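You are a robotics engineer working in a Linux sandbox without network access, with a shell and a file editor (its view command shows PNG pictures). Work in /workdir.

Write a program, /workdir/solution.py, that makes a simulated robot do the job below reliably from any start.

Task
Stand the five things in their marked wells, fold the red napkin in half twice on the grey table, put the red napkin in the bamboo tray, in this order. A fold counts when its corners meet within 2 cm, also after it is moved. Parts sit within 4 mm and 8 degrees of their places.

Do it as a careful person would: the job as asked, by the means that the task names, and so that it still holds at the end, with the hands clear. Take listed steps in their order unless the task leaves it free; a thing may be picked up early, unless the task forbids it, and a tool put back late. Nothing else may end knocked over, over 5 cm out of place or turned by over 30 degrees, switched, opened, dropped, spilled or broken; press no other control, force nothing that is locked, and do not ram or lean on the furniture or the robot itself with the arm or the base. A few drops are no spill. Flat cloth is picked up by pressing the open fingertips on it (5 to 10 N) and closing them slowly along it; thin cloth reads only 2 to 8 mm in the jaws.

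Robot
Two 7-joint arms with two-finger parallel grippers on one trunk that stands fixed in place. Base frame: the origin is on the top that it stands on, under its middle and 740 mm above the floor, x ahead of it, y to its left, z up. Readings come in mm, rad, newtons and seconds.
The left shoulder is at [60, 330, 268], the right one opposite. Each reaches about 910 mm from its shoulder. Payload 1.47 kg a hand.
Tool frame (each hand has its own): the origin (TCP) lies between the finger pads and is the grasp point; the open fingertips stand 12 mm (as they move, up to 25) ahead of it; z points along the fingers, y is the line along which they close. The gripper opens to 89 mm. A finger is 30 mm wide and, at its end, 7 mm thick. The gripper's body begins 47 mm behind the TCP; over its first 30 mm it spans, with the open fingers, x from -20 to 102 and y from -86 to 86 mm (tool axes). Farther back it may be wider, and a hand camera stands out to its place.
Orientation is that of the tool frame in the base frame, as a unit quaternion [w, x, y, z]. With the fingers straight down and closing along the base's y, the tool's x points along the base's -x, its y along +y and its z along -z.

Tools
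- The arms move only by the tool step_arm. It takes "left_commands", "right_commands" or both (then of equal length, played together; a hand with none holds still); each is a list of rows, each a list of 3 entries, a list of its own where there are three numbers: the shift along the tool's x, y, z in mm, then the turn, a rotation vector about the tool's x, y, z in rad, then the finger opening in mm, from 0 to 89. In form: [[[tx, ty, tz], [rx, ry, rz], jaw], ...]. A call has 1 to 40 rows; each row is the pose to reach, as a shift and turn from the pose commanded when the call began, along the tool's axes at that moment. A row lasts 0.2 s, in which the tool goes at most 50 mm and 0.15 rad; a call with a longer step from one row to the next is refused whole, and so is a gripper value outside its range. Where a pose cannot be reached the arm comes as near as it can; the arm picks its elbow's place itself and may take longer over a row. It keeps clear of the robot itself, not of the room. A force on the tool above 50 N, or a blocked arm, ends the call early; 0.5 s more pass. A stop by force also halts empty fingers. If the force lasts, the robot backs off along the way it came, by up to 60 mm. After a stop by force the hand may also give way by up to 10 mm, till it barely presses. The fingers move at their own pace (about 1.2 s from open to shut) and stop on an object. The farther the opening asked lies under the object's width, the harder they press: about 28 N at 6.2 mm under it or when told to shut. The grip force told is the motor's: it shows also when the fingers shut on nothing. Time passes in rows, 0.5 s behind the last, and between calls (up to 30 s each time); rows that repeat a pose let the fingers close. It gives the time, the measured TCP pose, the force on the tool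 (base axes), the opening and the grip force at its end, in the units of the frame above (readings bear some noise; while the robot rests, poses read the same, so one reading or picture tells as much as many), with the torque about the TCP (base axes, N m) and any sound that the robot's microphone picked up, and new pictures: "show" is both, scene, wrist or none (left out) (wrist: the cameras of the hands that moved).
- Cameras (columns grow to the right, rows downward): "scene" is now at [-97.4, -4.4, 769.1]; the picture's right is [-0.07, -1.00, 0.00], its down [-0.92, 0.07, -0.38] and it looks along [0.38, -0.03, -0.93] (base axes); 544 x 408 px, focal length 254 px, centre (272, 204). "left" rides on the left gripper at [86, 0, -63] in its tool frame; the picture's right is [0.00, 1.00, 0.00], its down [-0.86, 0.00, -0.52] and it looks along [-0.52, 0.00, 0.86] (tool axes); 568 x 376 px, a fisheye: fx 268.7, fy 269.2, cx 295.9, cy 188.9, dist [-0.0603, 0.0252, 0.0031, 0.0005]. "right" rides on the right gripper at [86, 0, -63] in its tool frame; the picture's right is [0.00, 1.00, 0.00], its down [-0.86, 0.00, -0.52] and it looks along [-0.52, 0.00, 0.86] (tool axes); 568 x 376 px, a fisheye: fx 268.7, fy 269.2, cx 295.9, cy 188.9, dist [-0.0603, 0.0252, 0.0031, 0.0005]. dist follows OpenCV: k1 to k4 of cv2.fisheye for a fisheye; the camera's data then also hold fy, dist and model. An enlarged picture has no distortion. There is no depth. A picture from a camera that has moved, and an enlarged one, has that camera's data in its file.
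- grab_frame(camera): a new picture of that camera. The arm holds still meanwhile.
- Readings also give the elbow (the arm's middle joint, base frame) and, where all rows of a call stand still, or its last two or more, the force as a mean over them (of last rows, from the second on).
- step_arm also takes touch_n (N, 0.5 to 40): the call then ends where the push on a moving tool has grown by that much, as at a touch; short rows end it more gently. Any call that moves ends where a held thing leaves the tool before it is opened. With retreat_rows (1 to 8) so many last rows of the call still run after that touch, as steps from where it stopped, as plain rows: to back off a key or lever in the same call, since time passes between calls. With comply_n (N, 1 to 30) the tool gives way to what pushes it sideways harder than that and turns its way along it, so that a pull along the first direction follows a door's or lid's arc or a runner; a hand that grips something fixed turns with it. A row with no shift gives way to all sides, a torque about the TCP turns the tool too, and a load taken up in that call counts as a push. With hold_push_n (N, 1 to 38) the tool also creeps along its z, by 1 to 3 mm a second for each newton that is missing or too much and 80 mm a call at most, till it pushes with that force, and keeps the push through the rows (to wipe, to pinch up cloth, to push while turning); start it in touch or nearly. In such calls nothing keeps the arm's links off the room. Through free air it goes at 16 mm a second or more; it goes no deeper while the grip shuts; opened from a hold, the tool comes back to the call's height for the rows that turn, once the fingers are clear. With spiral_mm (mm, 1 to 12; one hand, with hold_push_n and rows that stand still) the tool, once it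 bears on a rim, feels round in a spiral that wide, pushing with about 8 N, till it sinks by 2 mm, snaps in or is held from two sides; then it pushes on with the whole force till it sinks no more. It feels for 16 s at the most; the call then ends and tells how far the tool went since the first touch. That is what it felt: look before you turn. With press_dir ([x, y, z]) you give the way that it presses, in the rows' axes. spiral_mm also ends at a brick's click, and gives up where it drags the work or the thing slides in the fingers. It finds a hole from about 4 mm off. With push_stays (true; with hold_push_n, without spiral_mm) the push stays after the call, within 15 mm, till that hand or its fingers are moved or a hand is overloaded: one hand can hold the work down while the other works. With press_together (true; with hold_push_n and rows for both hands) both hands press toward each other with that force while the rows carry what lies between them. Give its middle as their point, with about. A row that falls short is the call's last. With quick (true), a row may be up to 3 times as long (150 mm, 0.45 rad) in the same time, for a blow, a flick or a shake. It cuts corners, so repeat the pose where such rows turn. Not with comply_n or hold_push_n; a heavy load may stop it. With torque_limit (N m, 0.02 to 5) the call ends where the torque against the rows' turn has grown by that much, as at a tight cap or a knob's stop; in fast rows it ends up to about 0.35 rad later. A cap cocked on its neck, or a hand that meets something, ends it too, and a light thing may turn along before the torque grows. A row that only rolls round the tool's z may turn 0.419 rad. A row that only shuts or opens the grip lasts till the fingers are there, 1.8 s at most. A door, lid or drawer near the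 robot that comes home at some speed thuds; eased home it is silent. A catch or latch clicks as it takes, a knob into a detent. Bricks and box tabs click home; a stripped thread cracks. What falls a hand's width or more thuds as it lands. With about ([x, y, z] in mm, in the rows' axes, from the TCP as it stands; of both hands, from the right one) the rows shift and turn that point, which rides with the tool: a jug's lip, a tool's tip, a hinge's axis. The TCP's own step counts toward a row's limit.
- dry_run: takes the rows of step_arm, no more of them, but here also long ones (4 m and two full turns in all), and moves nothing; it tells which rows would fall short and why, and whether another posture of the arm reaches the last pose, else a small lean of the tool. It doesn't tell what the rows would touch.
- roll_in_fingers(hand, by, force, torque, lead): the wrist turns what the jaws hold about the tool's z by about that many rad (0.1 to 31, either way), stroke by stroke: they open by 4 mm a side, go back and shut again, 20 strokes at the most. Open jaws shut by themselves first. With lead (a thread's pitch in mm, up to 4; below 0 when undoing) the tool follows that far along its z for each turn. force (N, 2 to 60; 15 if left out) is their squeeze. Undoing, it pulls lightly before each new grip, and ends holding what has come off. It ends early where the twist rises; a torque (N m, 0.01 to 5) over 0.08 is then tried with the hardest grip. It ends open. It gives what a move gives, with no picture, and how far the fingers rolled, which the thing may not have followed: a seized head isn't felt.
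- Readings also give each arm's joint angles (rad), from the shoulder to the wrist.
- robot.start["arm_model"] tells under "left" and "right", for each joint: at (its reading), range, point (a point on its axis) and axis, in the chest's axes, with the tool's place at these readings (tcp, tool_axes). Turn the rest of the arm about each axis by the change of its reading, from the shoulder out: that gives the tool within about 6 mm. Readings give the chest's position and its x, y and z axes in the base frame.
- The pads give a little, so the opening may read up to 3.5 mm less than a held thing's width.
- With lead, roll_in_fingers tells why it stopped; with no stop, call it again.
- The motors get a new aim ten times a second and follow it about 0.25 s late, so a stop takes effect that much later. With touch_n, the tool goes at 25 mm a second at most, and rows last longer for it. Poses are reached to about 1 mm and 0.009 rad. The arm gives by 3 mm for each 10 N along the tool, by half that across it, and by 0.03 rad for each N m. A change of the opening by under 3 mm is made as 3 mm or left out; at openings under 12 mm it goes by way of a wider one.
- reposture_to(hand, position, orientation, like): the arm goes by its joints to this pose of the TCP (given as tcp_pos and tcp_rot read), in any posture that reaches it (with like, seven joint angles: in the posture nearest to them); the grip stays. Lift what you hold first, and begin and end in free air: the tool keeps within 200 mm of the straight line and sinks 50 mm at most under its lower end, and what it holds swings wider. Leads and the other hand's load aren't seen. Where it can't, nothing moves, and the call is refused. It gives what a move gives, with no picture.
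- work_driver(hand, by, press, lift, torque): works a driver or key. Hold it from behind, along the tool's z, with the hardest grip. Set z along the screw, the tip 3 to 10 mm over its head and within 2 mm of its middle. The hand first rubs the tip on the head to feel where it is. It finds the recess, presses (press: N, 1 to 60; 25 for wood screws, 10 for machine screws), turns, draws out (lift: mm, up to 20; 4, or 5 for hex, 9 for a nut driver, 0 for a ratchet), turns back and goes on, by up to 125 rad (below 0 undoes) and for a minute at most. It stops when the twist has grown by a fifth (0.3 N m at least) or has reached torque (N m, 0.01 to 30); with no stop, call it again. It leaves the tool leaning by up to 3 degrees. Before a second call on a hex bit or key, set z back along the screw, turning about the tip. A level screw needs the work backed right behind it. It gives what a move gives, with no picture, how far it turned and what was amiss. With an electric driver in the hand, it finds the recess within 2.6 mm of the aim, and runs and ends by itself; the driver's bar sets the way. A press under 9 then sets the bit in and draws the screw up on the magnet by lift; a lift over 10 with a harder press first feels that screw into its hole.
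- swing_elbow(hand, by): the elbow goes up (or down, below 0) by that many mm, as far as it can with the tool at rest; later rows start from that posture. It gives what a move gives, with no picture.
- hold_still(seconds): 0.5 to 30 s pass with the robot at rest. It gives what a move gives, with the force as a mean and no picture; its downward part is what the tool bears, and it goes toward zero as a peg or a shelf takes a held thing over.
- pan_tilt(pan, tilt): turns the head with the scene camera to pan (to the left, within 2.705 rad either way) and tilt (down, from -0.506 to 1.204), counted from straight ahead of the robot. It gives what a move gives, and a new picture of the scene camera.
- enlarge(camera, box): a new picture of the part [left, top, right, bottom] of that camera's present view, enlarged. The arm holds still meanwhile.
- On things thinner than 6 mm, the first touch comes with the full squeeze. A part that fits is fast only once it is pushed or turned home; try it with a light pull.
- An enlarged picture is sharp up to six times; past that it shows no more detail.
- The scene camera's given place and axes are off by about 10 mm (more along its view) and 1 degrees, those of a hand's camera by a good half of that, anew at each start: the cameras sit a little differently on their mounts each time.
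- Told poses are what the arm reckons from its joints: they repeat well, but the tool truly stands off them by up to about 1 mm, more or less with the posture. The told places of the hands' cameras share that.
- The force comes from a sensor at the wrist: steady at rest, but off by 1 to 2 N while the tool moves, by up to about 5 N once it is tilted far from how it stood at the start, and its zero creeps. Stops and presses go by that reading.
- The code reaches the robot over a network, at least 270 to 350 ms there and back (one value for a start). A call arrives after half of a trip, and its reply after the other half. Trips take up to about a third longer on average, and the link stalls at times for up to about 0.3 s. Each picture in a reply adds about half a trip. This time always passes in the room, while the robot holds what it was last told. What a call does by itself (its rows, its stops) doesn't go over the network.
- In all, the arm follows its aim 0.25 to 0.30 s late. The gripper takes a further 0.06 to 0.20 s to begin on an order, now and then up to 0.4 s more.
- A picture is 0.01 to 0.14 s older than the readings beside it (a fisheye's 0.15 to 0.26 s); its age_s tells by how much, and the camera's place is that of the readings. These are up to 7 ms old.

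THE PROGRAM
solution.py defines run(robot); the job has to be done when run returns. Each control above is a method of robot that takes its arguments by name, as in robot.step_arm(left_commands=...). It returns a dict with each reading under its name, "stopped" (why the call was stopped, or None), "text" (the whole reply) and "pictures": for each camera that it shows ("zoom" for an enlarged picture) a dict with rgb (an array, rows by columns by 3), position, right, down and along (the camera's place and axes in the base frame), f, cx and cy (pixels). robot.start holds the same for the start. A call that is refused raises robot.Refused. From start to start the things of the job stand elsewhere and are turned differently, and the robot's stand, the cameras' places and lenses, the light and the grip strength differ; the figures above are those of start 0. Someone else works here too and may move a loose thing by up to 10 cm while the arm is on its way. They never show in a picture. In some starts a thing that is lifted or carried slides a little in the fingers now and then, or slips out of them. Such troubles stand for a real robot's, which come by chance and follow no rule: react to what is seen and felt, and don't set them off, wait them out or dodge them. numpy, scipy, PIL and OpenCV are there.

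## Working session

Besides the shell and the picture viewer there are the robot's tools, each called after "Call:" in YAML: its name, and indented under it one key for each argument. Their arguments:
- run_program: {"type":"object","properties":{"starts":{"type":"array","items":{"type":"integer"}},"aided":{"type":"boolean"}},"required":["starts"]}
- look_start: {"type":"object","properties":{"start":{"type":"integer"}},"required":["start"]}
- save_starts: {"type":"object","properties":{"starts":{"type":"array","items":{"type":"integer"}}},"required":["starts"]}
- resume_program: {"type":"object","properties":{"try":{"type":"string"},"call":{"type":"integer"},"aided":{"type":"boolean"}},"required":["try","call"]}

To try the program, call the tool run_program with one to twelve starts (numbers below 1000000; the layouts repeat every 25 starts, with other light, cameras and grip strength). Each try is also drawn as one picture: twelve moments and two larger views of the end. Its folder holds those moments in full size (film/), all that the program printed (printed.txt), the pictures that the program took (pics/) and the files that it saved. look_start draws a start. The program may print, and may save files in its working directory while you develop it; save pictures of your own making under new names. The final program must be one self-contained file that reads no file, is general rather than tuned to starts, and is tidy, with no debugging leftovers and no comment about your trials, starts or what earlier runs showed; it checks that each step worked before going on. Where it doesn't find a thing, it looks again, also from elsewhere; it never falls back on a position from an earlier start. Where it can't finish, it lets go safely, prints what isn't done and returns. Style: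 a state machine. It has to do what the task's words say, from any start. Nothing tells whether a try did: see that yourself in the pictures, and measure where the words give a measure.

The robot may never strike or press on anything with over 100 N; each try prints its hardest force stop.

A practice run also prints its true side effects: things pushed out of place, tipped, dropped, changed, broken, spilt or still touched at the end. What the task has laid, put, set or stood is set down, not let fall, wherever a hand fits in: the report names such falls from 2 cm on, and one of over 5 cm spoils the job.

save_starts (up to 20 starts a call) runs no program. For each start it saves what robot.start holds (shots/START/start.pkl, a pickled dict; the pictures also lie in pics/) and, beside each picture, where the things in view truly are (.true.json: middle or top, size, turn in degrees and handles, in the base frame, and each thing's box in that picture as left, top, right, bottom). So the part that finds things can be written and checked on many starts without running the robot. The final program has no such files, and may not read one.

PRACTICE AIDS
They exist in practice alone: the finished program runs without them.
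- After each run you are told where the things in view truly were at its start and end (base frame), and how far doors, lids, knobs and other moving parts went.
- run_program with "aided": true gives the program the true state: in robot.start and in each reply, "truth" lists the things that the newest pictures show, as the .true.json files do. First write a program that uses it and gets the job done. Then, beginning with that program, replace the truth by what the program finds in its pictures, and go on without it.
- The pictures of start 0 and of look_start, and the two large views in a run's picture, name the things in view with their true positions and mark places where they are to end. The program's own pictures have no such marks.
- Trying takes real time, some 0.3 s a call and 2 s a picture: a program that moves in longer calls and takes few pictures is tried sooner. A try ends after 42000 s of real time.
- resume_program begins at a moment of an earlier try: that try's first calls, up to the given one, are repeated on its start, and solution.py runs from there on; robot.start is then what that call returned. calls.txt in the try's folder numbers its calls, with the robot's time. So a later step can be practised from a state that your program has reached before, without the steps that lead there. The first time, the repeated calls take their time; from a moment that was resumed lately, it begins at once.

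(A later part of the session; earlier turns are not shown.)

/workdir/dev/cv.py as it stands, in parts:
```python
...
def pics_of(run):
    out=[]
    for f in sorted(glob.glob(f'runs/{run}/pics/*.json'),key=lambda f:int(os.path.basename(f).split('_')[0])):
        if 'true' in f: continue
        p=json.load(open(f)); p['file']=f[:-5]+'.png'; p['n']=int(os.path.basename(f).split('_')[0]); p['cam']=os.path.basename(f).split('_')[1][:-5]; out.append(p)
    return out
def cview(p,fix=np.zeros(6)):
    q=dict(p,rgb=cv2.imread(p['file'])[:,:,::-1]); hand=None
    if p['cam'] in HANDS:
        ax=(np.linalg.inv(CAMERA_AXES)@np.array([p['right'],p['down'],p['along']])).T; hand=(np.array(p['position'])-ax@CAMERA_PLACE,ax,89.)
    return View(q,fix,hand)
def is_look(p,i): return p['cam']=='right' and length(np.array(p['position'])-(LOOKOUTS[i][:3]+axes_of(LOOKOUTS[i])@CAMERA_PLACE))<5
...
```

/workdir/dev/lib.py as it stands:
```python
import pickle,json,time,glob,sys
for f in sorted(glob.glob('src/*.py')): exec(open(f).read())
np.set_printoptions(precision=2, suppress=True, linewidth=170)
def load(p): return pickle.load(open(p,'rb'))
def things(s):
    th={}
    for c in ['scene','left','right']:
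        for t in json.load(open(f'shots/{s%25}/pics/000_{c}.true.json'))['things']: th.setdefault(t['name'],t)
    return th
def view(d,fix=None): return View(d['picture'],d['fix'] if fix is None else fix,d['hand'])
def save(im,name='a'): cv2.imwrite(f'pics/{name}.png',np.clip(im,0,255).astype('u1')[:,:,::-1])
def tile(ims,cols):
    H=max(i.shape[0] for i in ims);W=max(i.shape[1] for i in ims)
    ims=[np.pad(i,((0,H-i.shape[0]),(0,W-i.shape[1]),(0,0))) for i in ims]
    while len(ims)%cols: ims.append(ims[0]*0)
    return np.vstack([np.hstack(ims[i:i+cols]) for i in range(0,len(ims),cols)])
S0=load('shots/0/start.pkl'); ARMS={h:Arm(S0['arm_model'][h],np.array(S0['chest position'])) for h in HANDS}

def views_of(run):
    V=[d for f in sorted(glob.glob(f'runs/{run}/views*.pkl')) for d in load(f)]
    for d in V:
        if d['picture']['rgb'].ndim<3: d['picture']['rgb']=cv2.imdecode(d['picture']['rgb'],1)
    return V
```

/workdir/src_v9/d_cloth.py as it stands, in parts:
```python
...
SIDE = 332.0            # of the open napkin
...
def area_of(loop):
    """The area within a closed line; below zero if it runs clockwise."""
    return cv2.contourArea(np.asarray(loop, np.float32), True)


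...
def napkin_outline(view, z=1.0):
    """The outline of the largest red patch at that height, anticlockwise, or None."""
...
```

View /workdir/pics/a.png

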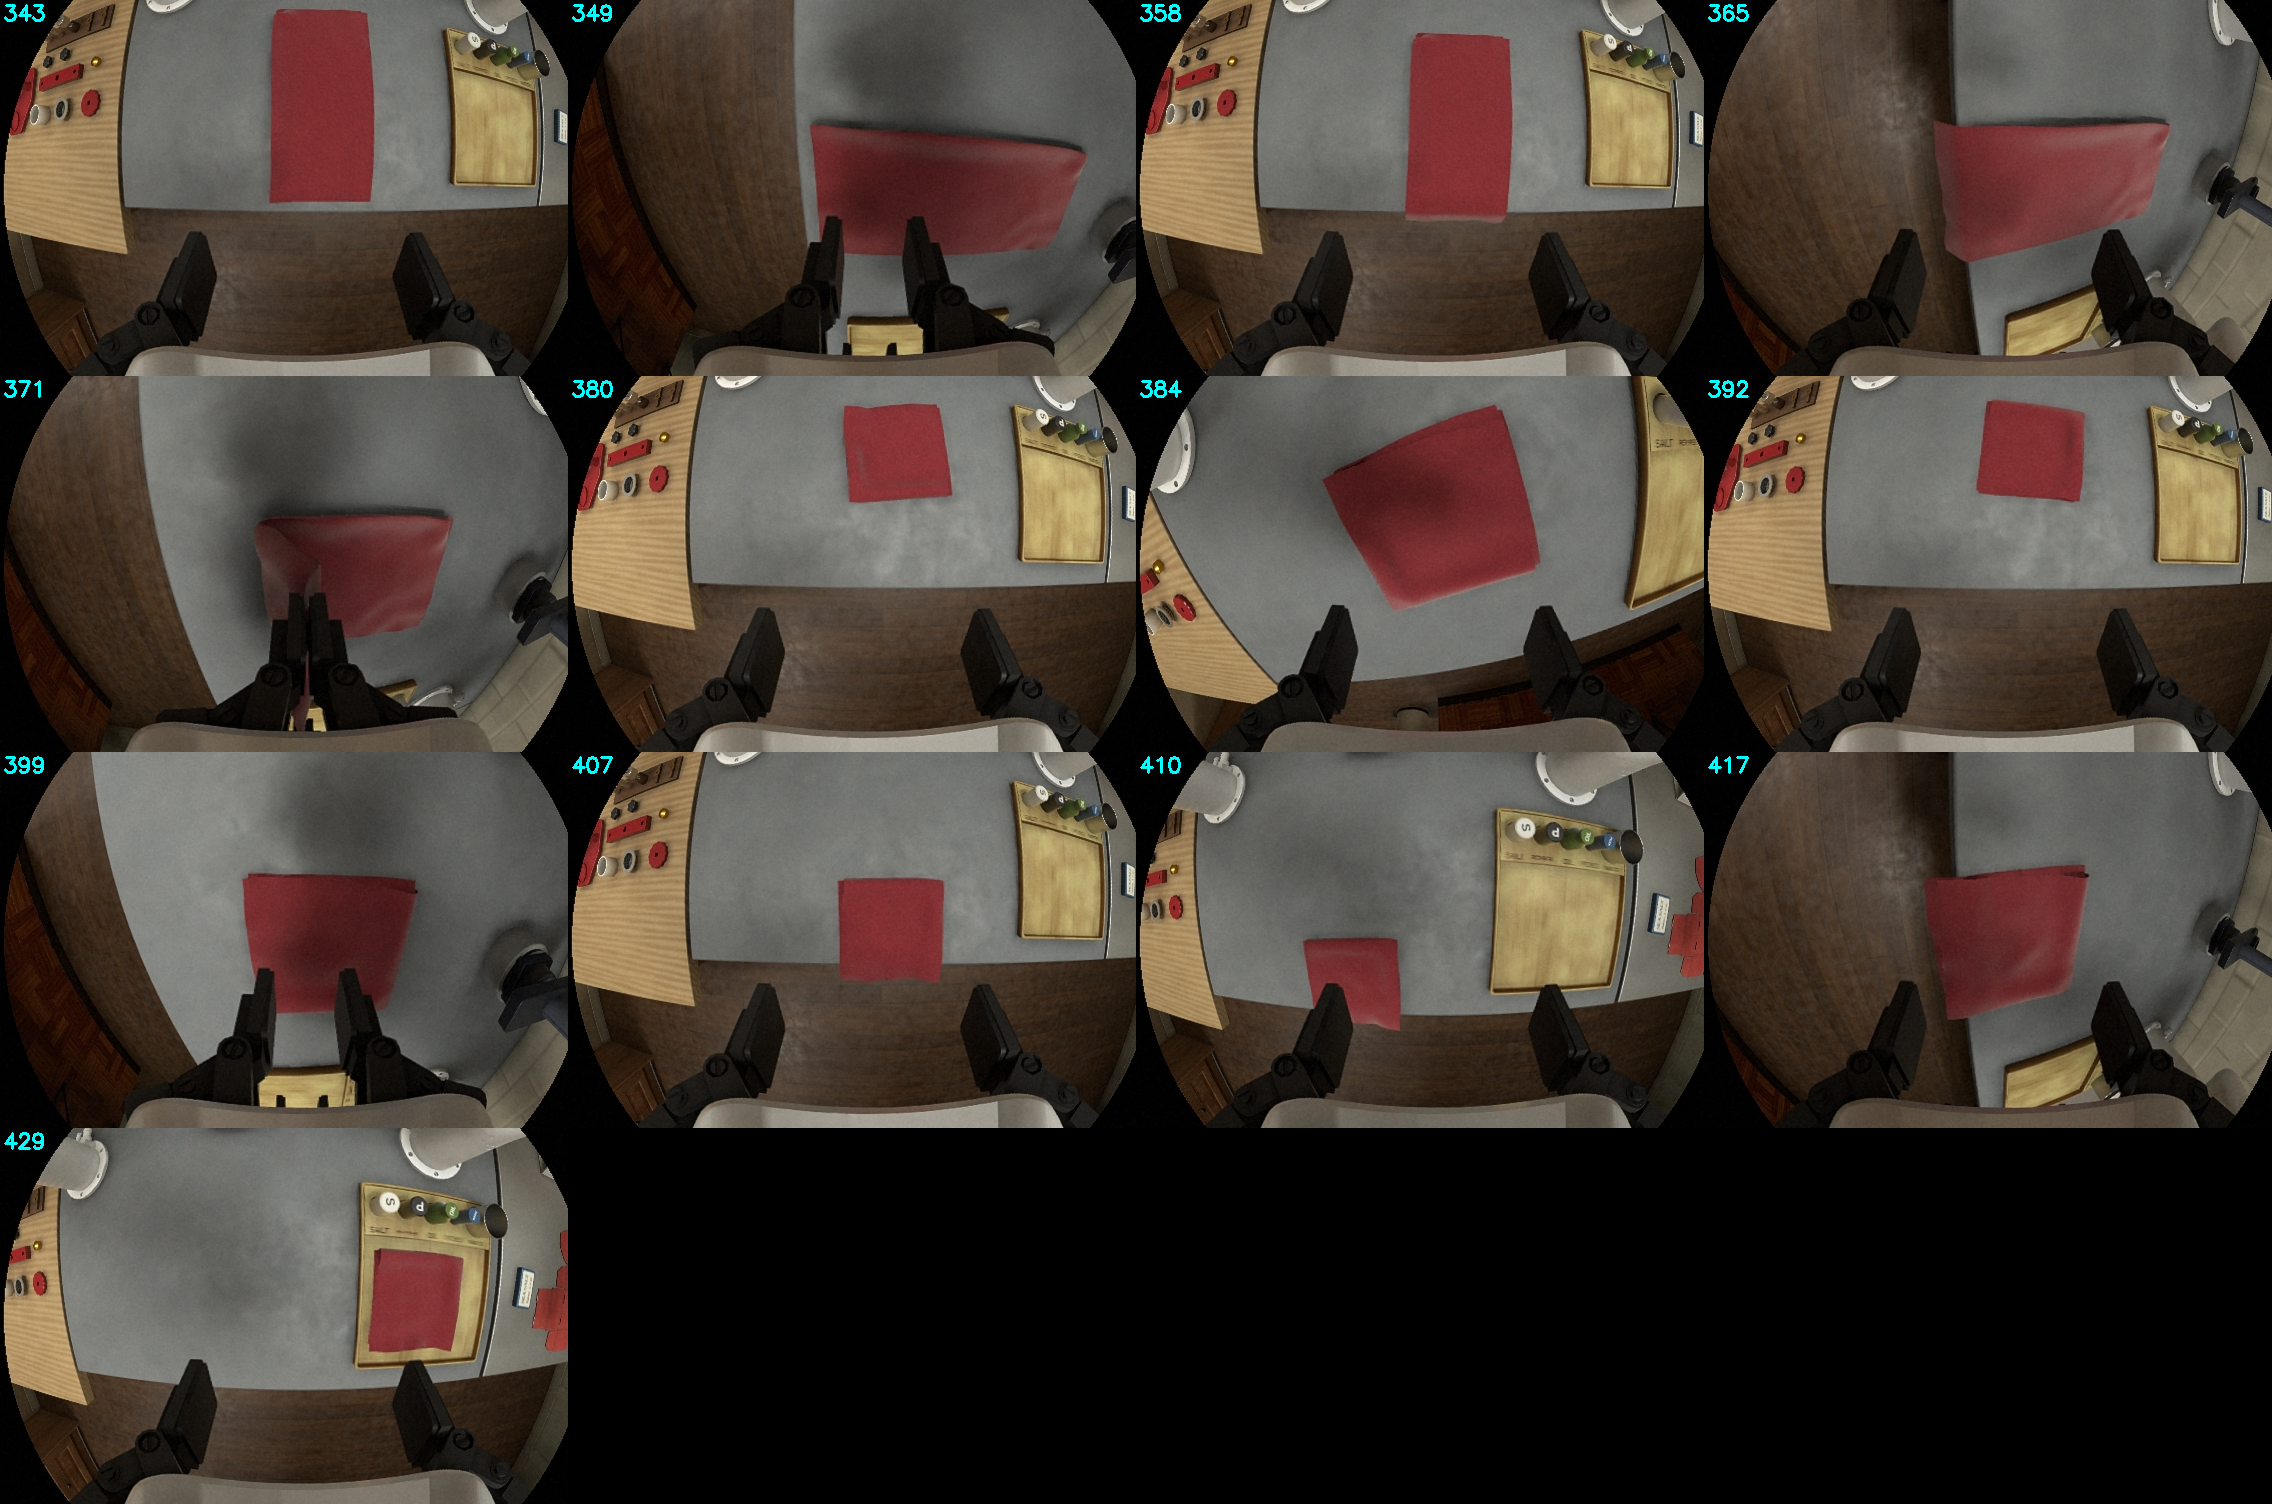

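```bash
cd /workdir; cat > dev/t95.py <<'E'
exec(open('dev/cv.py').read().split("if __name__")[0])
for r in sorted(glob.glob('runs/06[3-7]*')):
    run=os.path.basename(r); out=[]
    if os.path.exists(r+'/views.pkl'):
        V=[d for f in sorted(glob.glob(f'runs/{run}/views*.pkl')) for d in load(f)]
        V=[d for d in V if 'hand' in d]; last=None
        for i,d in enumerate(V):
            if d['tag']=='survey_napkin' and is_look(dict(d['picture'],cam='right'),1):
                d['picture']['rgb']=cv2.imdecode(d['picture']['rgb'],1); o=napkin_outline(view(d))
                out.append(f"{0 if o is None else area_of(o)/SIDE**2:.2f}")
            elif d['tag'] in ('fold_once','fold_again','iron','stow') and d['tag']!=last: out.append(d['tag'].upper()[:6])
            last=d['tag']
    else:
        for p in pics_of(run):
            if is_look(p,1):
                o=napkin_outline(cview(p)); out.append(f"{0 if o is None else area_of(o)/SIDE**2:.2f}")
    print(run,' '.join(out),flush=True)
E
time python3 dev/t95.py
```

```text
064_start59 0.36 0.37 0.83 0.95 1.00 FOLD_O 0.51 0.51 0.95 1.01 FOLD_O 0.51 0.51 0.84 1.00 0.90 0.84
064_start60 0.31 0.85 1.01 FOLD_O 0.51 0.50 FOLD_A 0.26 0.26 0.26 0.27 0.45 0.55 0.80 0.78 0.80 0.74 0.30 0.31
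064_start61 0.35 0.89 1.01 FOLD_O 0.32 0.32 0.31 0.38 0.54 0.72 1.00 1.00 1.01 1.00 0.88
064_start62 0.30 0.89 0.89 1.02 FOLD_O 0.52 0.51 0.49 FOLD_A 0.26 0.26 0.27 0.26 STOW
064_start63 0.32 0.84 0.88 1.00 FOLD_O 0.51 0.51 0.49 FOLD_A 0.26 0.27 0.26 0.26 STOW 0.25 STOW 0.24 0.25 STOW 0.26 STOW 0.25 STOW 0.23 0.25 STOW 0.25 STOW
064_start64 0.35 0.77 0.89 1.01 FOLD_O 0.51 0.49 FOLD_A 0.26 0.27 0.26 0.26 STOW
064_start65 0.33 0.81 0.87 0.95 1.01 FOLD_O 0.49 0.49 0.94 1.00 FOLD_O 0.24 0.24 0.31 0.30 0.36 0.67 0.86
064_start66 0.30 0.52 0.60 0.73 0.76 0.78 0.75 0.77 0.68 0.71 0.20 0.34
064_start67 0.32 0.88 1.00 FOLD_O 0.50 0.50 0.48 FOLD_A 0.26 0.26 0.27 0.26 STOW
064_start68 0.33 0.83 1.01 FOLD_O 0.51 0.50 FOLD_A 0.26 0.26 0.26 STOW
064_start69 0.32 0.84 0.89 1.00 FOLD_O 0.51 0.50 0.48 FOLD_A 0.26 0.26 0.25 STOW
064_start70 0.31 0.88 0.97 1.01 FOLD_O 0.51 0.50 FOLD_A 0.26 0.26 0.26 0.26 STOW
065_start71 0.33 0.61 0.89 1.01 1.01 1.01 1.02 FOLD_O 0.52 0.52 1.00 FOLD_O 0.51 0.49 FOLD_A 0.47 0.47 0.47 0.47 0.47 0.47 0.47 0.47
065_start72 0.38 0.90 1.00 FOLD_O 0.51 0.49 FOLD_A 0.26 0.27 0.21 0.25 STOW
065_start73 0.39 0.88 0.94 1.01 FOLD_O 0.51 0.49 FOLD_A 0.27 0.27 0.26 STOW
065_start74 0.38 0.80 1.00 FOLD_O 0.51 0.51 1.01 0.99 0.82 0.89 0.96 0.98 FOLD_O 0.51 0.49 FOLD_A 0.26 0.27 0.25 STOW
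065_start75 
065_start76 0.37 0.88 1.00 1.01 FOLD_O 0.52 0.50 FOLD_A 0.26 0.26 0.25 STOW
065_start77 0.32 0.83 1.01 FOLD_O 0.51 0.51 0.57 0.92 0.99 1.00 FOLD_O 0.51 0.49 FOLD_A 0.26 0.26 0.23 STOW 0.19 0.22 STOW 0.19 0.21 STOW 0.19 0.19 0.19 0.21 STOW 0.19 0.21 STOW 0.28 0.28
065_start78 0.33 0.32 0.47 0.90 0.95 1.00 FOLD_O 0.51 0.49 FOLD_A 0.26 0.26 0.24 STOW 0.22 0.23 STOW 0.23 0.22 STOW 0.00 0.00 0.00 0.00
065_start79 1.01 FOLD_O FOLD_O 0.51 FOLD_A STOW
065_start80 0.29 0.81 1.01 FOLD_O 0.51 0.51 0.58 0.92 1.00 FOLD_O 0.51 0.49 FOLD_A 0.26 0.27 0.25 STOW
065_start81 0.35 0.84 0.89 1.01 FOLD_O 0.51 0.49 FOLD_A 0.26 0.26 0.24 0.24 STOW
065_start82 0.32 0.26 0.42 0.75 0.96 1.00 FOLD_O 0.51 0.49 0.48 FOLD_A 0.46 FOLD_A 0.26 0.26 0.24 STOW 0.20 0.22 STOW 0.19 0.21 STOW 0.28 0.28 0.54 0.86 0.84
066_start83 0.33 0.82 1.00 IRON 1.00 FOLD_O 0.51 0.49 FOLD_A 0.26 0.26 0.26 STOW
066_start84 0.37 0.38 0.70 0.70 0.91 0.91 0.99 1.01 IRON 1.01 FOLD_O 0.51 0.48 FOLD_A 0.26 0.26 0.25 STOW
066_start85 0.31 0.88 1.00 IRON 1.01 FOLD_O 0.51 0.51 0.57 1.01 IRON 1.01 FOLD_O 0.51 0.50 FOLD_A 0.26 0.26 0.25 STOW
066_start86 
066_start87 0.30 0.88 0.95 1.00 IRON 1.00 FOLD_O 0.51 0.49 FOLD_A 0.26 0.26 0.25 0.26 STOW
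066_start88 0.32 0.80 0.99 IRON 1.01 FOLD_O 0.51 0.51 0.60 1.00 IRON 1.02 FOLD_O 0.52 0.50 FOLD_A 0.26 0.26 0.25 0.25 STOW
066_start89 
066_start90 0.33 0.76 0.93 1.01 IRON 1.02 FOLD_O 0.52 0.49 0.49 FOLD_A 0.49 0.49 FOLD_A 0.26 0.26 0.25 STOW
066_start91 0.31 0.62 0.96 0.96 1.01 IRON 1.01 FOLD_O 0.51 0.50 FOLD_A 0.26 0.27 0.25 0.26 STOW
066_start92 0.32 0.95 1.01 IRON 1.02 FOLD_O 0.51 0.49 FOLD_A 0.26 0.26 0.25 0.25 STOW
066_start93 0.33 0.84 1.00 IRON 1.00 FOLD_O 0.51 0.50 FOLD_A 0.26 0.26 0.25 STOW
066_start94 
067_start100 0.32 0.82 0.94 0.99 0.99 0.50 0.48 0.26 0.26 0.26 0.26
067_start101 0.38 0.90 1.02 1.03 1.03 0.52 0.51 0.51 0.51 0.51 0.27 0.27 0.26
067_start102 0.31 0.81 0.96 0.97 0.49 0.47 0.25 0.25 0.24 0.25
067_start103 0.33 0.32 0.34 0.64 0.88 1.00 1.01 0.52 0.49 0.26 0.27 0.25 0.26
067_start104 0.33 0.81 0.99 0.99 0.50 0.49 0.49 0.49 0.49 0.49 0.49 0.48 0.48 0.26 0.26 0.25
067_start105 0.29 0.29 0.29 0.29 0.29 0.29 0.29 0.29 0.79 1.01 1.02 0.52 0.52 0.50 0.50 0.51 0.52 0.48 0.48 0.82 1.01 0.94 0.99 0.98 0.93
067_start106 0.33 0.75 0.95 0.96 0.49 0.47 0.25 0.25 0.23 0.24
067_start95 0.31 0.83 0.91 1.00 1.00 0.51 0.49 0.26 0.26 0.26 0.26 0.26 0.26 0.25
067_start96 0.34 0.34 0.34 0.34 0.60 0.84 1.04 1.04 0.52 0.50 0.27 0.27 0.26
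067_start97 0.36 0.84 0.95 0.95 0.48 0.48 0.24 0.25 0.24 0.25
067_start98 0.37 0.82 0.88 0.96 0.96 0.48 0.45 0.24 0.25 0.24
067_start99 0.37 0.37 0.37 0.85 0.98 0.99 0.50 0.49 0.26 0.26 0.24 0.25
real	0m35.061s
user	0m30.912s
sys	0m3.548s
```

```bash
cd /workdir; python3 dev/cv.py 067_start104 0 7; cp pics/a.png pics/b.png; python3 dev/cv.py 067_start105 0 7; cat runs/067_start105/printed.txt runs/067_start104/printed.txt runs/067_start101/printed.txt
```

```text
Trouble: the toothpick case has slid in the fingers
Trouble: stopped in row 5 (right hand): the held thing left the tool; the commanded pose is now the measured one
Trouble: an elbow would meet the wall
Trouble: an elbow would meet the wall
Trouble: stopped in row 5 (right hand): the held thing left the tool; the commanded pose is now the measured one
Not done: the napkin is not folded twice; the napkin is not in the tray.
The job is done.
Trouble: the napkin is not where it was seen
The job is done.
```

View /workdir/pics/a.png

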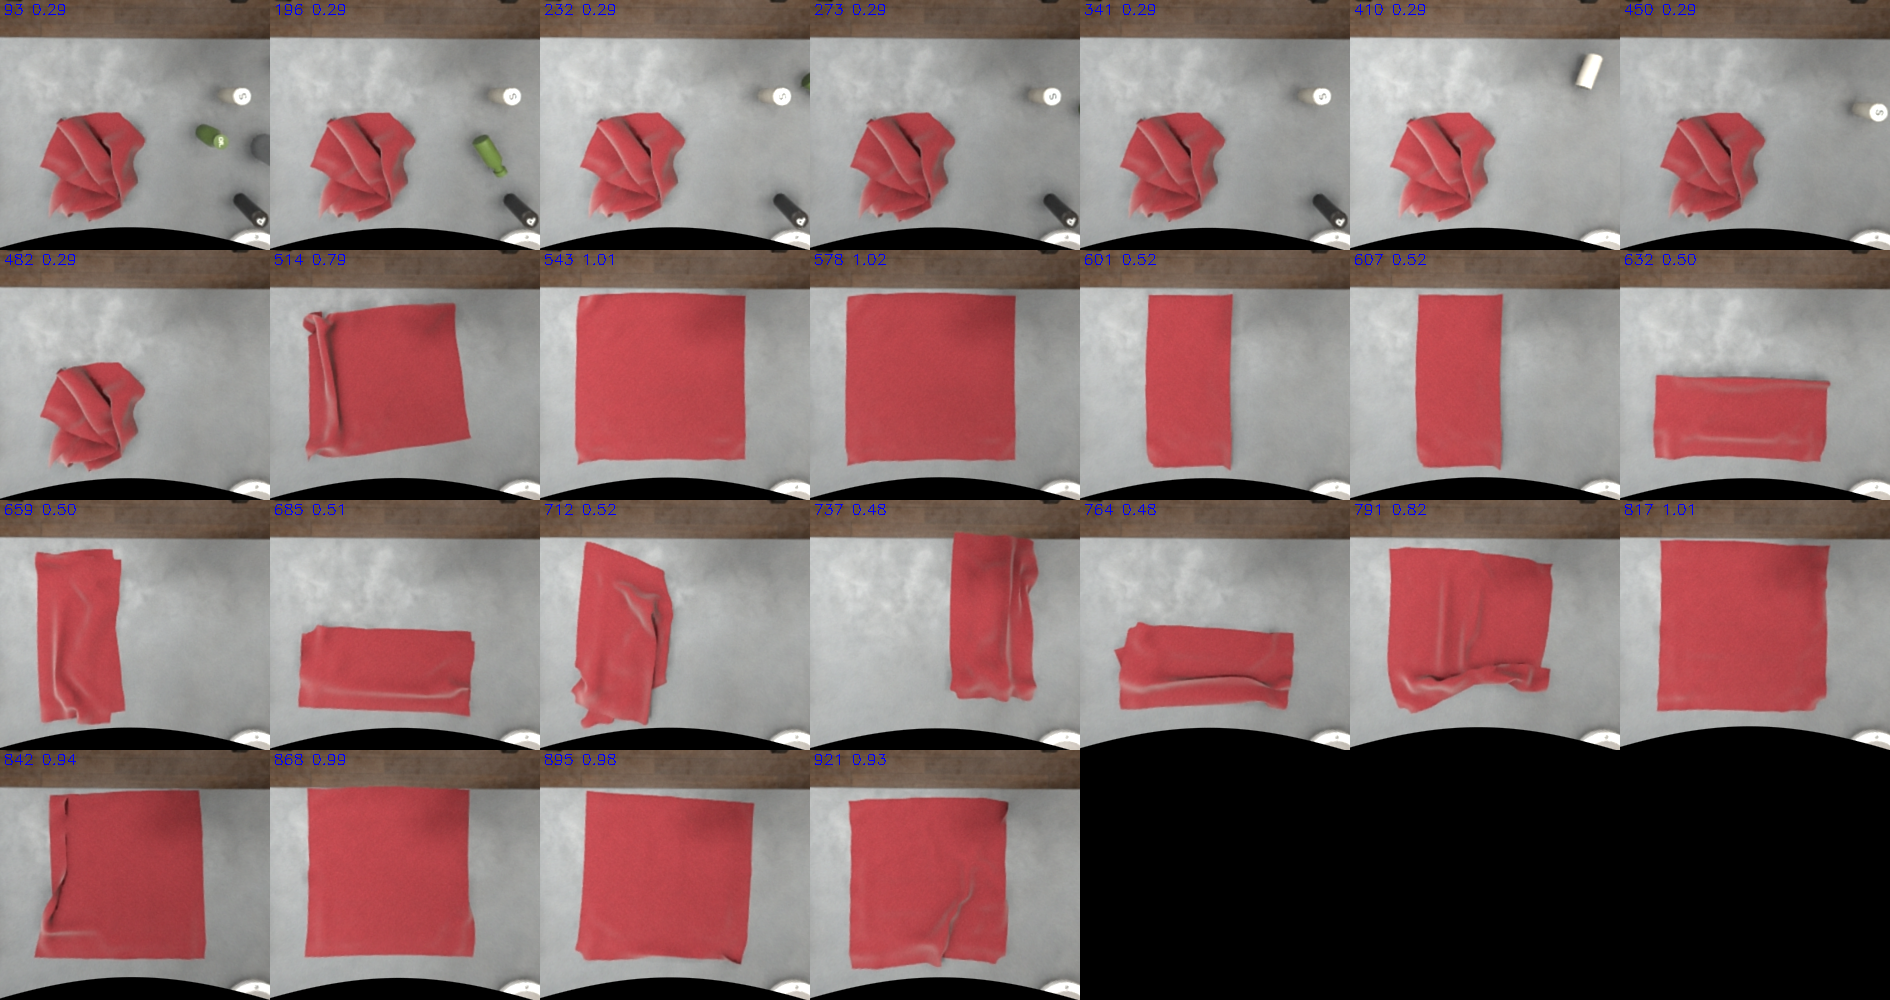

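View /workdir/pics/b.png

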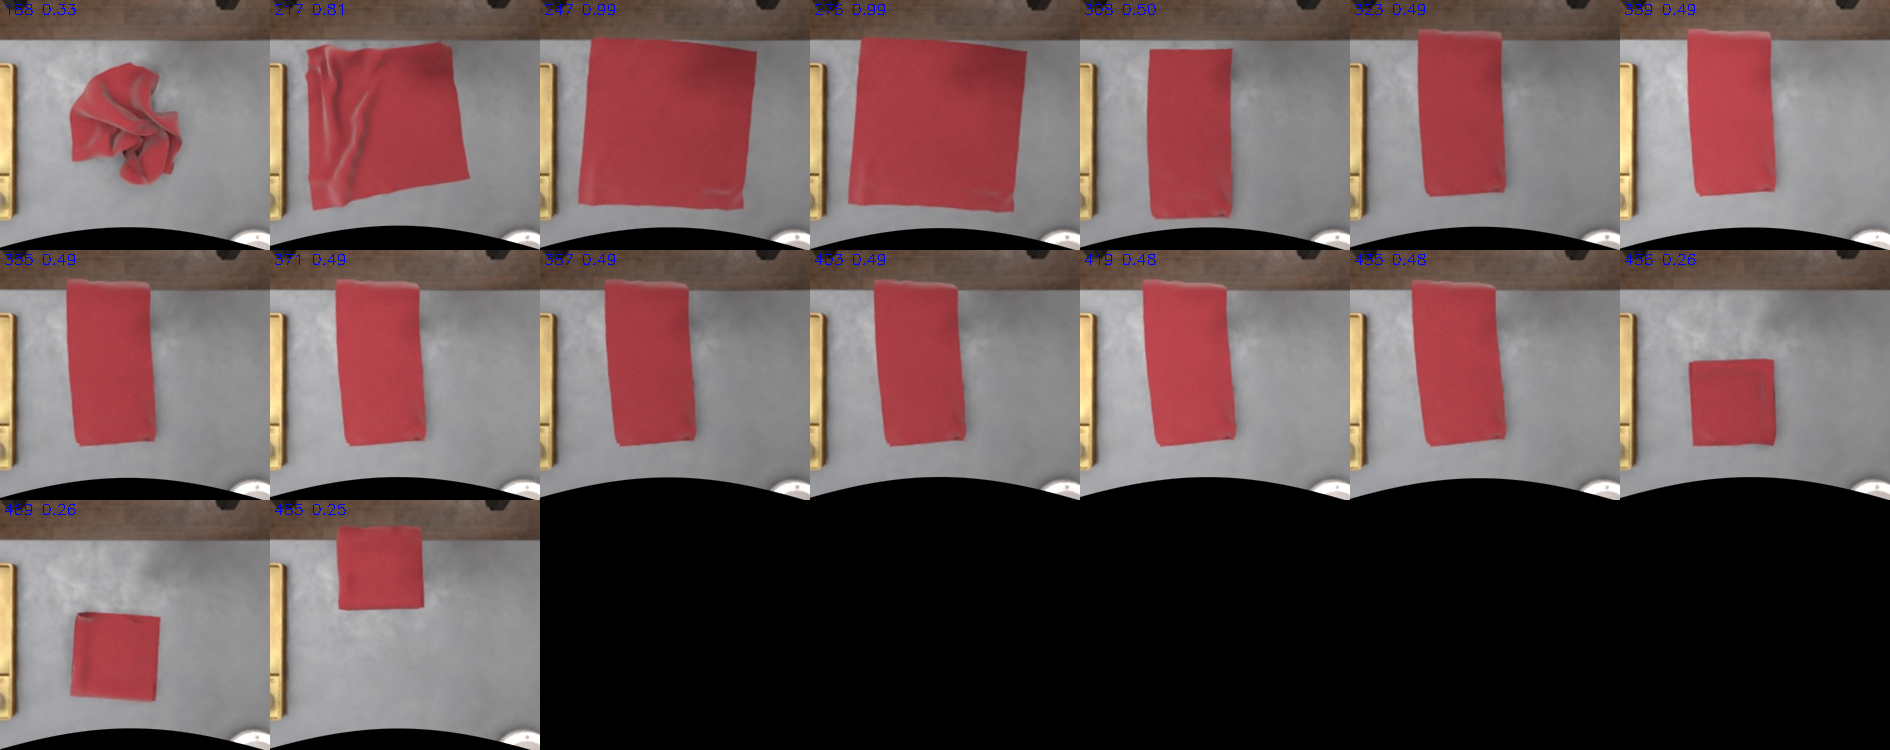

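```bash
cd /workdir; cat > dev/t96.py <<'E'
import glob,re,sys,numpy as np
np.set_printoptions(precision=0,suppress=True,linewidth=200)
L2=lambda v:np.linalg.norm(v,axis=-1)
T=lambda l:np.array(eval(l[l.index('[['):l.index(']]')+2]),float)
for f in sorted(sum([glob.glob(f'runs/{r}*/log.txt') for r in sys.argv[1:]],[])):
    L=open(f).read().split('\n'); st=''; order=None; seen=set()
    for i,l in enumerate(L):
        if l.startswith('STATE') and 'survey' not in l: st=l.split()[1]
        if l.startswith('   TRUE'):
            c=T(l)
            if st in('fold_once','slide_out') and np.ptp(c[:,0])>250:
                order=np.argsort(c[:,0]); pre=c[order]
            elif st in('fold_again','turn_round','check_tray') and order is not None and st not in seen and np.ptp(c[:,0])<100:
                seen.add(st); d=c[order]
                if st=='fold_again':
                    print(f[5:17],'pre tail',(pre[1]-pre[0]),'head',(pre[3]-pre[2]),'| tail',(d[1]-d[0]),'head',(d[3]-d[2]),'off',d[2:].mean(0)-d[:2].mean(0),'max %.0f'%L2(d[:,None]-d).max())
                else: print('      ',st,'tail %.0f head %.0f off %.0f max %.0f'%(L2(d[1]-d[0]),L2(d[3]-d[2]),L2(d[2:].mean(0)-d[:2].mean(0)),L2(d[:,None]-d).max()),d[2:].mean(0)-d[:2].mean(0))
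E
python3 dev/t96.py 064 065 066; ls -l --time-style=full-iso runs/067_start9[5-9]/printed.txt runs/067_start10*/printed.txt | cut -c30-; nproc
```

```text
064_start60/ pre tail [12.  5.  2.] head [ 4.  3. -2.] | tail [7. 4. 1.] head [-14.   1.   0.] off [2. 4. 2.] max 14
       turn_round tail 9 head 14 off 5 max 15 [ 0. -4.  2.]
064_start62/ pre tail [0. 0. 4.] head [ 0. -1.  1.] | tail [1. 1. 1.] head [-10.  -4.   4.] off [-2.  0.  6.] max 11
       turn_round tail 3 head 11 off 7 max 11 [ 0. -2.  6.]
       check_tray tail 2 head 11 off 8 max 11 [-2. -2.  7.]
064_start63/ pre tail [ 0. -2.  7.] head [10. -2. 15.] | tail [ 1. -1.  4.] head [-9. -3. -7.] off [-12.  -2.   2.] max 18
       turn_round tail 4 head 12 off 11 max 17 [10.  4.  1.]
       check_tray tail 6 head 17 off 17 max 24 [16.  0.  5.]
064_start64/ pre tail [12.  5. 11.] head [ 14.  19. -11.] | tail [11.  7.  9.] head [-26.  10.   6.] off [10. -4. 10.] max 32
       turn_round tail 16 head 29 off 15 max 32 [-12.   2.  10.]
       check_tray tail 12 head 33 off 15 max 33 [-11.   4.  10.]
064_start67/ pre tail [6. 0. 5.] head [ 9.  2. -5.] | tail [6. 0. 8.] head [-14.   1.   5.] off [-1. -4.  6.] max 15
       turn_round tail 10 head 14 off 6 max 14 [-1.  4.  4.]
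       check_tray tail 7 head 13 off 5 max 13 [-0.  3.  4.]
064_start68/ pre tail [7. 4. 1.] head [3. 5. 0.] | tail [4. 4. 0.] head [-8.  2. -2.] off [-3. -3.  1.] max 10
       turn_round tail 6 head 8 off 4 max 9 [2. 3. 1.]
       check_tray tail 2 head 9 off 4 max 9 [2. 2. 2.]
064_start69/ pre tail [4. 1. 0.] head [ 0. -9. 24.] | tail [3. 1. 0.] head [  1.  -9. -17.] off [ 16. -12.  14.] max 29
       turn_round tail 2 head 17 off 25 max 28 [-20.   7.  14.]
       check_tray tail 2 head 11 off 23 max 26 [-16.  10.  14.]
064_start70/ pre tail [6. 6. 1.] head [ 7.  0. -5.] | tail [4. 3. 1.] head [-14.  -1.   0.] off [1. 2. 4.] max 14
       turn_round tail 6 head 16 off 4 max 16 [-2. -3.  3.]
       check_tray tail 2 head 15 off 6 max 15 [-2. -4.  3.]
065_start72/ pre tail [4. 0. 0.] head [5. 4. 3.] | tail [4. 0. 0.] head [-9.  2. -2.] off [-4. -1.  2.] max 11
       turn_round tail 3 head 10 off 3 max 10 [2. 0. 2.]
       check_tray tail 1 head 10 off 3 max 10 [-2. -1.  2.]
065_start73/ pre tail [2. 0. 1.] head [ 3. -3.  2.] | tail [2. 0. 1.] head [-10.  -2.  -2.] off [4. 3. 4.] max 12
       turn_round tail 2 head 11 off 8 max 14 [-5. -5.  4.]
       check_tray tail 2 head 12 off 10 max 16 [-7. -6.  3.]
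065_start74/ pre tail [ 2.  1. -4.] head [ 4.  0. 24.] | tail [1. 2. 0.] head [-3.  3. -7.] off [-9.  6.  4.] max 13
       turn_round tail 2 head 7 off 11 max 13 [ 8. -7.  3.]
       check_tray tail 2 head 8 off 13 max 15 [ 9. -8.  3.]
065_start76/ pre tail [ 5. -4. -1.] head [ 4. -1. 21.] | tail [ 5. -4. -2.] head [-10.   0. -15.] off [10. -3. 14.] max 27
       turn_round tail 7 head 18 off 18 max 28 [-11.   2.  14.]
       check_tray tail 7 head 4 off 10 max 13 [-6.  2.  8.]
065_start77/ pre tail [6. 6. 0.] head [ 5. -2. -7.] | tail [5. 6. 0.] head [-16.  -2.   1.] off [2. 4. 4.] max 16
       turn_round tail 8 head 16 off 7 max 17 [-4. -4.  4.]
       check_tray tail 29 head 19 off 67 max 80 [66.  8. 10.]
065_start78/ pre tail [ 3.  0. -3.] head [ 1.  0. -5.] | tail [ 3. -1. -2.] head [ 0. -1.  2.] off [ 0. -5. 11.] max 14
       turn_round tail 3 head 2 off 12 max 13 [-1.  4. 11.]
065_start79/ pre tail [ 2. -1.  2.] head [ 5.  2. -6.] | tail [ 2. -1.  2.] head [-12.  -2.   1.] off [2. 0. 2.] max 12
       turn_round tail 4 head 12 off 3 max 12 [-2. -2.  2.]
       check_tray tail 2 head 12 off 4 max 12 [-2. -0.  2.]
065_start80/ pre tail [3. 2. 0.] head [8. 3. 4.] | tail [3. 1. 0.] head [-14.  -1.  -2.] off [-8. -1.  1.] max 17
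       turn_round tail 3 head 14 off 8 max 16 [8. 0. 1.]
       check_tray tail 2 head 16 off 8 max 16 [8. 2. 2.]
065_start81/ pre tail [9. 9. 0.] head [ 7.  1. -6.] | tail [7. 9. 0.] head [-16.  -2.  -3.] off [2. 6. 2.] max 18
       turn_round tail 13 head 18 off 8 max 22 [-3. -8.  2.]
       check_tray tail 5 head 19 off 16 max 25 [ -6. -14.   6.]
065_start82/ pre tail [8. 4. 3.] head [ 3. -1.  3.] | tail [4. 1. 0.] head [-1.  3. -2.] off [-2. -2.  2.] max 6
       turn_round tail 4 head 4 off 2 max 5 [0. 1. 2.]
       check_tray tail 2 head 24 off 92 max 104 [ 78.  38. -30.]
066_start83/ pre tail [11.  0. 10.] head [4. 5. 1.] | tail [9. 2. 3.] head [-11.   2.   0.] off [-2. -2.  2.] max 12
       turn_round tail 10 head 12 off 3 max 12 [2. 2. 2.]
       check_tray tail 5 head 12 off 4 max 12 [-1.  0.  4.]
066_start84/ pre tail [5. 8. 0.] head [5. 3. 3.] | tail [5. 8. 0.] head [-9.  0. -3.] off [-4.  1.  8.] max 13
       turn_round tail 9 head 9 off 7 max 11 [ 2. -1.  7.]
       check_tray tail 9 head 9 off 8 max 12 [ 0. -3.  8.]
066_start85/ pre tail [1. 0. 2.] head [6. 1. 1.] | tail [2. 0. 2.] head [-8. -1.  0.] off [ 1. -2.  2.] max 8
       turn_round tail 3 head 12 off 5 max 12 [-4.  2.  2.]
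       check_tray tail 2 head 12 off 5 max 12 [-4.  0.  2.]
066_start87/ pre tail [2. 2. 0.] head [ 1. -1. -2.] | tail [4. 5. 0.] head [ 7.  1. -2.] off [-2.  4.  6.] max 11
       turn_round tail 6 head 9 off 8 max 11 [ 0. -4.  6.]
       check_tray tail 6 head 8 off 9 max 14 [-4. -6.  6.]
066_start88/ pre tail [ 1. -2.  1.] head [19.  6.  1.] | tail [ 1. -1.  1.] head [-15.   3. -10.] off [1. 2. 6.] max 18
       turn_round tail 2 head 18 off 7 max 18 [-3. -2.  6.]
       check_tray tail 2 head 19 off 8 max 19 [-5. -3.  6.]
066_start90/ pre tail [ 7. -2. -1.] head [ 3. -7.  5.] | tail [ 5. -3. -1.] head [  3. -21.   1.] off [ 9. -8.  6.] max 25
       turn_round tail 6 head 22 off 13 max 25 [-10.   6.   5.]
       check_tray tail 5 head 23 off 15 max 26 [-12.   7.   6.]
066_start91/ pre tail [ 1. -3. -1.] head [5. 2. 7.] | tail [ 1. -3. -1.] head [-10.  -2.  -3.] off [-2. -2.  1.] max 11
       turn_round tail 3 head 11 off 2 max 11 [2. 0. 2.]
       check_tray tail 4 head 11 off 3 max 11 [-1. -2.  2.]
066_start92/ pre tail [ 2. -2. -1.] head [ 9. -4.  9.] | tail [ 1. -2. -1.] head [-14.  -6. -20.] off [ 0. -3. 10.] max 25
       turn_round tail 3 head 26 off 10 max 26 [-1.  2. 10.]
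       check_tray tail 2 head 17 off 7 max 17 [1. 2. 6.]
066_start93/ pre tail [ 0. -1.  0.] head [10.  5.  2.] | tail [-1. -1.  0.] head [-11.   5.  -3.] off [ 0. -3.  2.] max 12
       turn_round tail 2 head 19 off 6 max 19 [-5.  2.  2.]
       check_tray tail 2 head 13 off 5 max 13 [-4.  2.  2.]
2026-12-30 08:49:36.028120589 +0000 runs/067_start100/printed.txt
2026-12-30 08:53:42.544130987 +0000 runs/067_start101/printed.txt
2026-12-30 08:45:50.264111067 +0000 runs/067_start102/printed.txt
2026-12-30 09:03:55.488156840 +0000 runs/067_start103/printed.txt
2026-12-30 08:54:19.132132530 +0000 runs/067_start104/printed.txt
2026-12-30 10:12:21.500330025 +0000 runs/067_start105/printed.txt
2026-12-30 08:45:34.212110390 +0000 runs/067_start106/printed.txt
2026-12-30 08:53:41.196130930 +0000 runs/067_start95/printed.txt
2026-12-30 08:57:03.972139483 +0000 runs/067_start96/printed.txt
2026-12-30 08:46:59.636113993 +0000 runs/067_start97/printed.txt
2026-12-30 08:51:41.120125866 +0000 runs/067_start98/printed.txt
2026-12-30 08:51:26.280125240 +0000 runs/067_start99/printed.txt
2
```

```bash
cd /workdir; for r in 064_start59 064_start65 065_start71 065_start74 065_start77 065_start80 066_start85 066_start88; do echo == $r; awk '/^STATE fold_once/{f=1} f&&/^STATE spread/{n++} f&&n>=1&&n<=2' runs/$r/log.txt | grep -E "STATE spread|pinch|SNAP|TRUE" | cut -c1-230 | head -14; done; cat dev/spy.py | head -80
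```

```text
== 064_start59
STATE spread 736.4 call 333
   pinch y {'left': ([168.0, 54.0], -1.5, 'corner', 1, 29), 'right': ([386.0, 59.0], 7.8, 'corner', 3, 64)}
   pinched [2.3, 2.3]
   TRUE [[517, -239, -11], [195, -237, 1], [199, 97, 1], [453, 32, 9]] 0.92 top 15.0 max 463.0
STATE spread 797.1 call 359
   pinch edge {'left': ([210.0, 60.0], 3.1, 'corner', 2, 39), 'right': ([212.0, -207.0], 3.1, 'corner', 1, 34)}
   pinched [2.3, 2.3]
   TRUE [[481, -238, 3], [153, -217, 2], [168, 114, 1], [499, 92, 1]] 0.99 top 5.0 max 471.0
   pinch half {'left': ([331.0, 85.0], -1.6, 'corner', 2, 165), 'right': ([320.0, -216.0], -1.6, 'corner', 0, 162)}
   pinched [1.9, 1.9]
   TRUE [[473, 65, 3], [468, 64, 1], [132, 51, 1], [157, 53, 1]] 0.5 top 18.0 max 341.0
   TRUE [[473, 65, 3], [468, 64, 1], [132, 51, 1], [157, 53, 1]] 0.5 top 18.0 max 341.0
== 064_start65
STATE spread 650.8 call 302
   pinch edge {'left': ([443.0, 11.0], 4.6, 'corner', 3, 37), 'right': ([177.0, 3.0], -1.5, 'corner', 1, 33)}
   pinched [2.4, 2.4]
   TRUE [[483, -15, 1], [487, -282, 1], [159, -282, 1], [158, 49, 1]] 0.91 top 19.0 max 467.0
STATE spread 717.2 call 328
   pinch edge {'left': ([194.0, -282.0], 1.4, 'corner', 2, 35), 'right': ([456.0, -270.0], 1.5, 'corner', 1, 33)}
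   pinched [2.4, 2.4]
   TRUE [[491, -270, 1], [156, -258, 3], [158, 65, 1], [487, 66, 1]] 0.98 top 8.0 max 472.0
   pinch half {'left': ([321.0, 44.0], 4.7, 'corner', 2, 164), 'right': ([326.0, -259.0], 4.7, 'corner', 0, 166)}
   pinched [1.9, 1.9]
   TRUE [[507, 150, -100], [499, 153, -85], [280, 134, 14], [293, 144, 12]] 0.25 top 35.0 max 255.0
   TRUE [[507, 150, -100], [499, 153, -85], [280, 134, 14], [293, 144, 12]] 0.25 top 35.0 max 255.0
== 065_start71
STATE spread 787.3 call 356
   pinch edge {'left': ([445.0, 23.0], 4.5, 'corner', 3, 24), 'right': ([173.0, 22.0], -1.5, 'corner', 1, 27)}
   pinched [2.4, 2.4]
   TRUE [[488, 99, 1], [490, -233, 1], [158, -228, 1], [161, 90, 14]] 0.98 top 14.0 max 465.0
   pinch half {'left': ([319.0, 80.0], 4.7, 'corner', 3, 158), 'right': ([323.0, -221.0], 4.7, 'corner', 2, 165)}
   pinched [2.0, 2.0]
   TRUE [[146, 37, 1], [480, 38, 2], [478, 34, 1], [167, 19, 1]] 0.52 top 16.0 max 334.0
   TRUE [[196, 35, 1], [524, 38, -16], [516, 34, -22], [217, 17, 1]] 0.49 top 14.0 max 328.0
   SNAP before [[196, 34, 1], [519, 32, 30], [513, 32, 26], [217, 17, 1]] max 324.0 [84.4, 84.0]
   SNAP scooped [[200, 38, 1], [520, 24, 36], [515, 25, 27], [220, 20, 1]] max 322.0 [2.0, 13.2]
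   SNAP down [[200, 38, 1], [520, 24, 36], [515, 25, 27], [220, 20, 1]] max 322.0 [2.0, 13.2]
   SNAP laid [[203, 39, 1], [521, 30, -28], [517, 28, -27], [222, 21, 1]] max 319.0 [27.6, 28.4]
   TRUE [[203, 39, 1], [521, 30, -28], [517, 28, -27], [222, 21, 1]] 0.49 top 15.0 max 319.0
   TRUE [[203, 39, 1], [521, 30, -28], [517, 28, -27], [222, 21, 1]] 0.49 top 15.0 max 319.0
== 065_start74
STATE spread 509.2 call 253
   pinch edge {'left': ([449.0, 23.0], 4.7, 'corner', 1, 32), 'right': ([176.0, 18.0], 1.8, 'corner', 3, 22)}
   pinched [1.9, 1.9]
   TRUE [[160, 109, 1], [490, 95, 1], [477, -237, 1], [166, -211, 14]] 0.99 top 14.0 max 469.0
STATE spread 564.5 call 277
   pinch edge {'left': ([454.0, 80.0], -1.5, 'corner', 1, 39), 'right': ([193.0, 94.0], -1.4, 'corner', 0, 37)}
   pinched [1.9, 2.4]
   TRUE [[155, -233, 1], [180, 86, 1], [474, 109, 1], [476, -206, 15]] 0.96 top 15.0 max 468.0
== 065_start77
STATE spread 535.0 call 251
   pinch edge {'left': ([451.0, 24.0], -1.6, 'corner', 1, 30), 'right': ([174.0, 22.0], 1.9, 'corner', 3, 24)}
   pinched [2.0, 2.8]
   TRUE [[163, 113, 1], [437, -74, 1], [165, -218, 1], [165, -219, 2]] 0.57 top 27.0 max 332.0
STATE spread 602.6 call 279
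   pinch y {'left': ([207.0, 86.0], -2.0, 'corner', 0, 51), 'right': ([402.0, -60.0], 7.0, 'corner', 1, 38)}
   pinched [2.4, 2.0]
   TRUE [[184, 106, 1], [474, 93, 1], [475, -213, 8], [147, -208, 1]] 0.91 top 17.0 max 444.0
== 065_start80
STATE spread 764.8 call 370
   pinch edge {'left': ([446.0, 23.0], 4.7, 'corner', 1, 35), 'right': ([176.0, 21.0], 1.7, 'corner', 3, 27)}
   pinched [2.8, 1.9]
   TRUE [[151, 115, 1], [196, 134, 1], [425, -48, 1], [156, -216, 1]] 0.58 top 42.0 max 352.0
STATE spread 820.8 call 394
   pinch y {'left': ([390.0, -66.0], -0.7, 'corner', 2, 39), 'right': ([204.0, -206.0], 4.9, 'corner', 3, 49)}
   pinched [2.5, 2.5]
   TRUE [[463, -197, 1], [155, -236, 1], [164, 92, 1], [498, 75, 1]] 0.89 top 36.0 max 463.0
== 066_start85
STATE spread 560.9 call 272
   pinch edge {'left': ([449.0, 25.0], 4.7, 'corner', 1, 31), 'right': ([174.0, 23.0], -1.0, 'corner', 3, 16)}
   pinched [2.3, 1.7]
   TRUE [[159, 97, 1], [209, 97, 3], [444, -65, 1], [167, -236, 1]] 0.58 top 41.0 max 336.0
STATE spread 628.7 call 298
   pinch edge {'left': ([168.0, 61.0], -0.0, 'corner', 0, 37), 'right': ([181.0, -206.0], 0.1, 'corner', 3, 33)}
   pinched [2.3, 2.3]
   TRUE [[167, 101, 1], [496, 96, 2], [496, -239, 1], [164, -229, 1]] 0.98 top 6.0 max 473.0
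   TRUE [[167, 101, 1], [497, 97, 2], [496, -239, 1], [164, -229, 1]] 0.98 top 6.0 max 473.0
   pinch half {'left': ([331.0, 81.0], -1.6, 'corner', 0, 166), 'right': ([332.0, -221.0], -1.6, 'corner', 2, 165)}
   pinched [2.3, 2.0]
   TRUE [[149, 36, 1], [150, 37, 3], [486, 37, 2], [482, 35, 1]] 0.5 top 15.0 max 337.0
   TRUE [[191, 33, 1], [192, 33, 3], [523, 36, -13], [517, 35, -14]] 0.51 top 13.0 max 332.0
   SNAP before [[191, 33, 1], [192, 33, 3], [512, 34, 31], [510, 33, 26]] max 322.0 [84.1, 84.1]
== 066_start88
STATE spread 551.9 call 270
   pinch edge {'left': ([443.0, 23.0], 4.7, 'corner', 1, 32), 'right': ([173.0, 23.0], -1.3, 'corner', 3, 20)}
   pinched [2.4, 1.9]
   TRUE [[154, 100, 1], [181, 102, 1], [442, -68, 2], [167, -224, 10]] 0.6 top 37.0 max 333.0
STATE spread 619.1 call 296
   pinch edge {'left': ([159.0, 65.0], -0.3, 'corner', 0, 35), 'right': ([174.0, -197.0], 0.0, 'corner', 3, 28)}
   pinched [1.9, 1.9]
   TRUE [[166, 100, 1], [498, 96, 1], [501, -231, 1], [172, -224, 11]] 0.97 top 11.0 max 471.0
   TRUE [[173, 107, 1], [507, 109, 0], [513, -226, -1], [181, -215, 10]] 0.98 top 10.0 max 476.0
   pinch half {'left': ([341.0, 93.0], 4.7, 'corner', 1, 166), 'right': ([347.0, -209.0], 4.7, 'corner', 3, 166)}
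   pinched [1.9, 1.9]
   TRUE [[151, 37, 1], [152, 36, 2], [486, 37, 1], [477, 36, 1]] 0.52 top 14.0 max 335.0
   TRUE [[194, 34, 1], [195, 32, 2], [524, 38, -16], [505, 32, -17]] 0.51 top 10.0 max 330.0
   SNAP before [[194, 34, 1], [195, 32, 2], [517, 34, 30], [509, 33, 17]] max 324.0 [84.0, 83.5]
# dev: extra pictures around the face grip and the releases
def snap(rig, tag, hands=('left',), jaw=True):
    old = getattr(rig, 'tag', '')
    for hand in hands:
        rig.tag = tag
        if jaw:
            r = rig.robot.enlarge(camera=hand, box=[110, 90, 480, 340]); v = r['pictures']['zoom']
            VIEWS.append(dict(picture=dict(v, rgb=cv2.imencode('.png', np.asarray(v['rgb'], np.uint8))[1]), n=rig.robot.n, tag=tag))
        else: rig.look(hand)
    rig.tag = old; t = rig.robot.true('red napkin')
    if t: c = np.array(t['own_corners']); print('   SNAP', tag, c.astype(int).tolist(), 'max', length(c[:, None] - c).max().round(), [rig.gap(h) for h in HANDS])
_play = Rig.play
def _play2(self, tracks, jaws=None, **o):
    if jaws and len(tracks) == 2 and np.ndim(jaws['left']) and len(jaws['left']) == 14 and jaws['left'][0] > 70: snap(self, 'before', HANDS)
    return _play(self, tracks, jaws, **o)
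Rig.play = _play2
_scoop2 = scoop_up
def scoop_up(rig, *a):
    try: return _scoop2(rig, *a)
    finally: snap(rig, 'scooped', HANDS)
_letgo = let_go
def let_go(rig, *a):
    snap(rig, 'down'); _letgo(rig, *a); snap(rig, 'laid', jaw=False)
_woc = work_on_cloth
def work_on_cloth(rig, start, end, openings, force):
    r = _woc(rig, start, end, openings, force)
    if rig.tag == 'iron': print('   pressed', rig.measured('right')[0].round(1), rig.force('right'), r)
    return r
_irn = ironings
def ironings(corner, middle):
    print('   iron?', corner.round(), round(trust_at(corner, JOB[0].tips), 2)); return _irn(corner, middle)
JOB = []
_ji = Job.__init__
def _ji2(self, robot): _ji(self, robot); JOB.append(self)
Job.__init__ = _ji2
```

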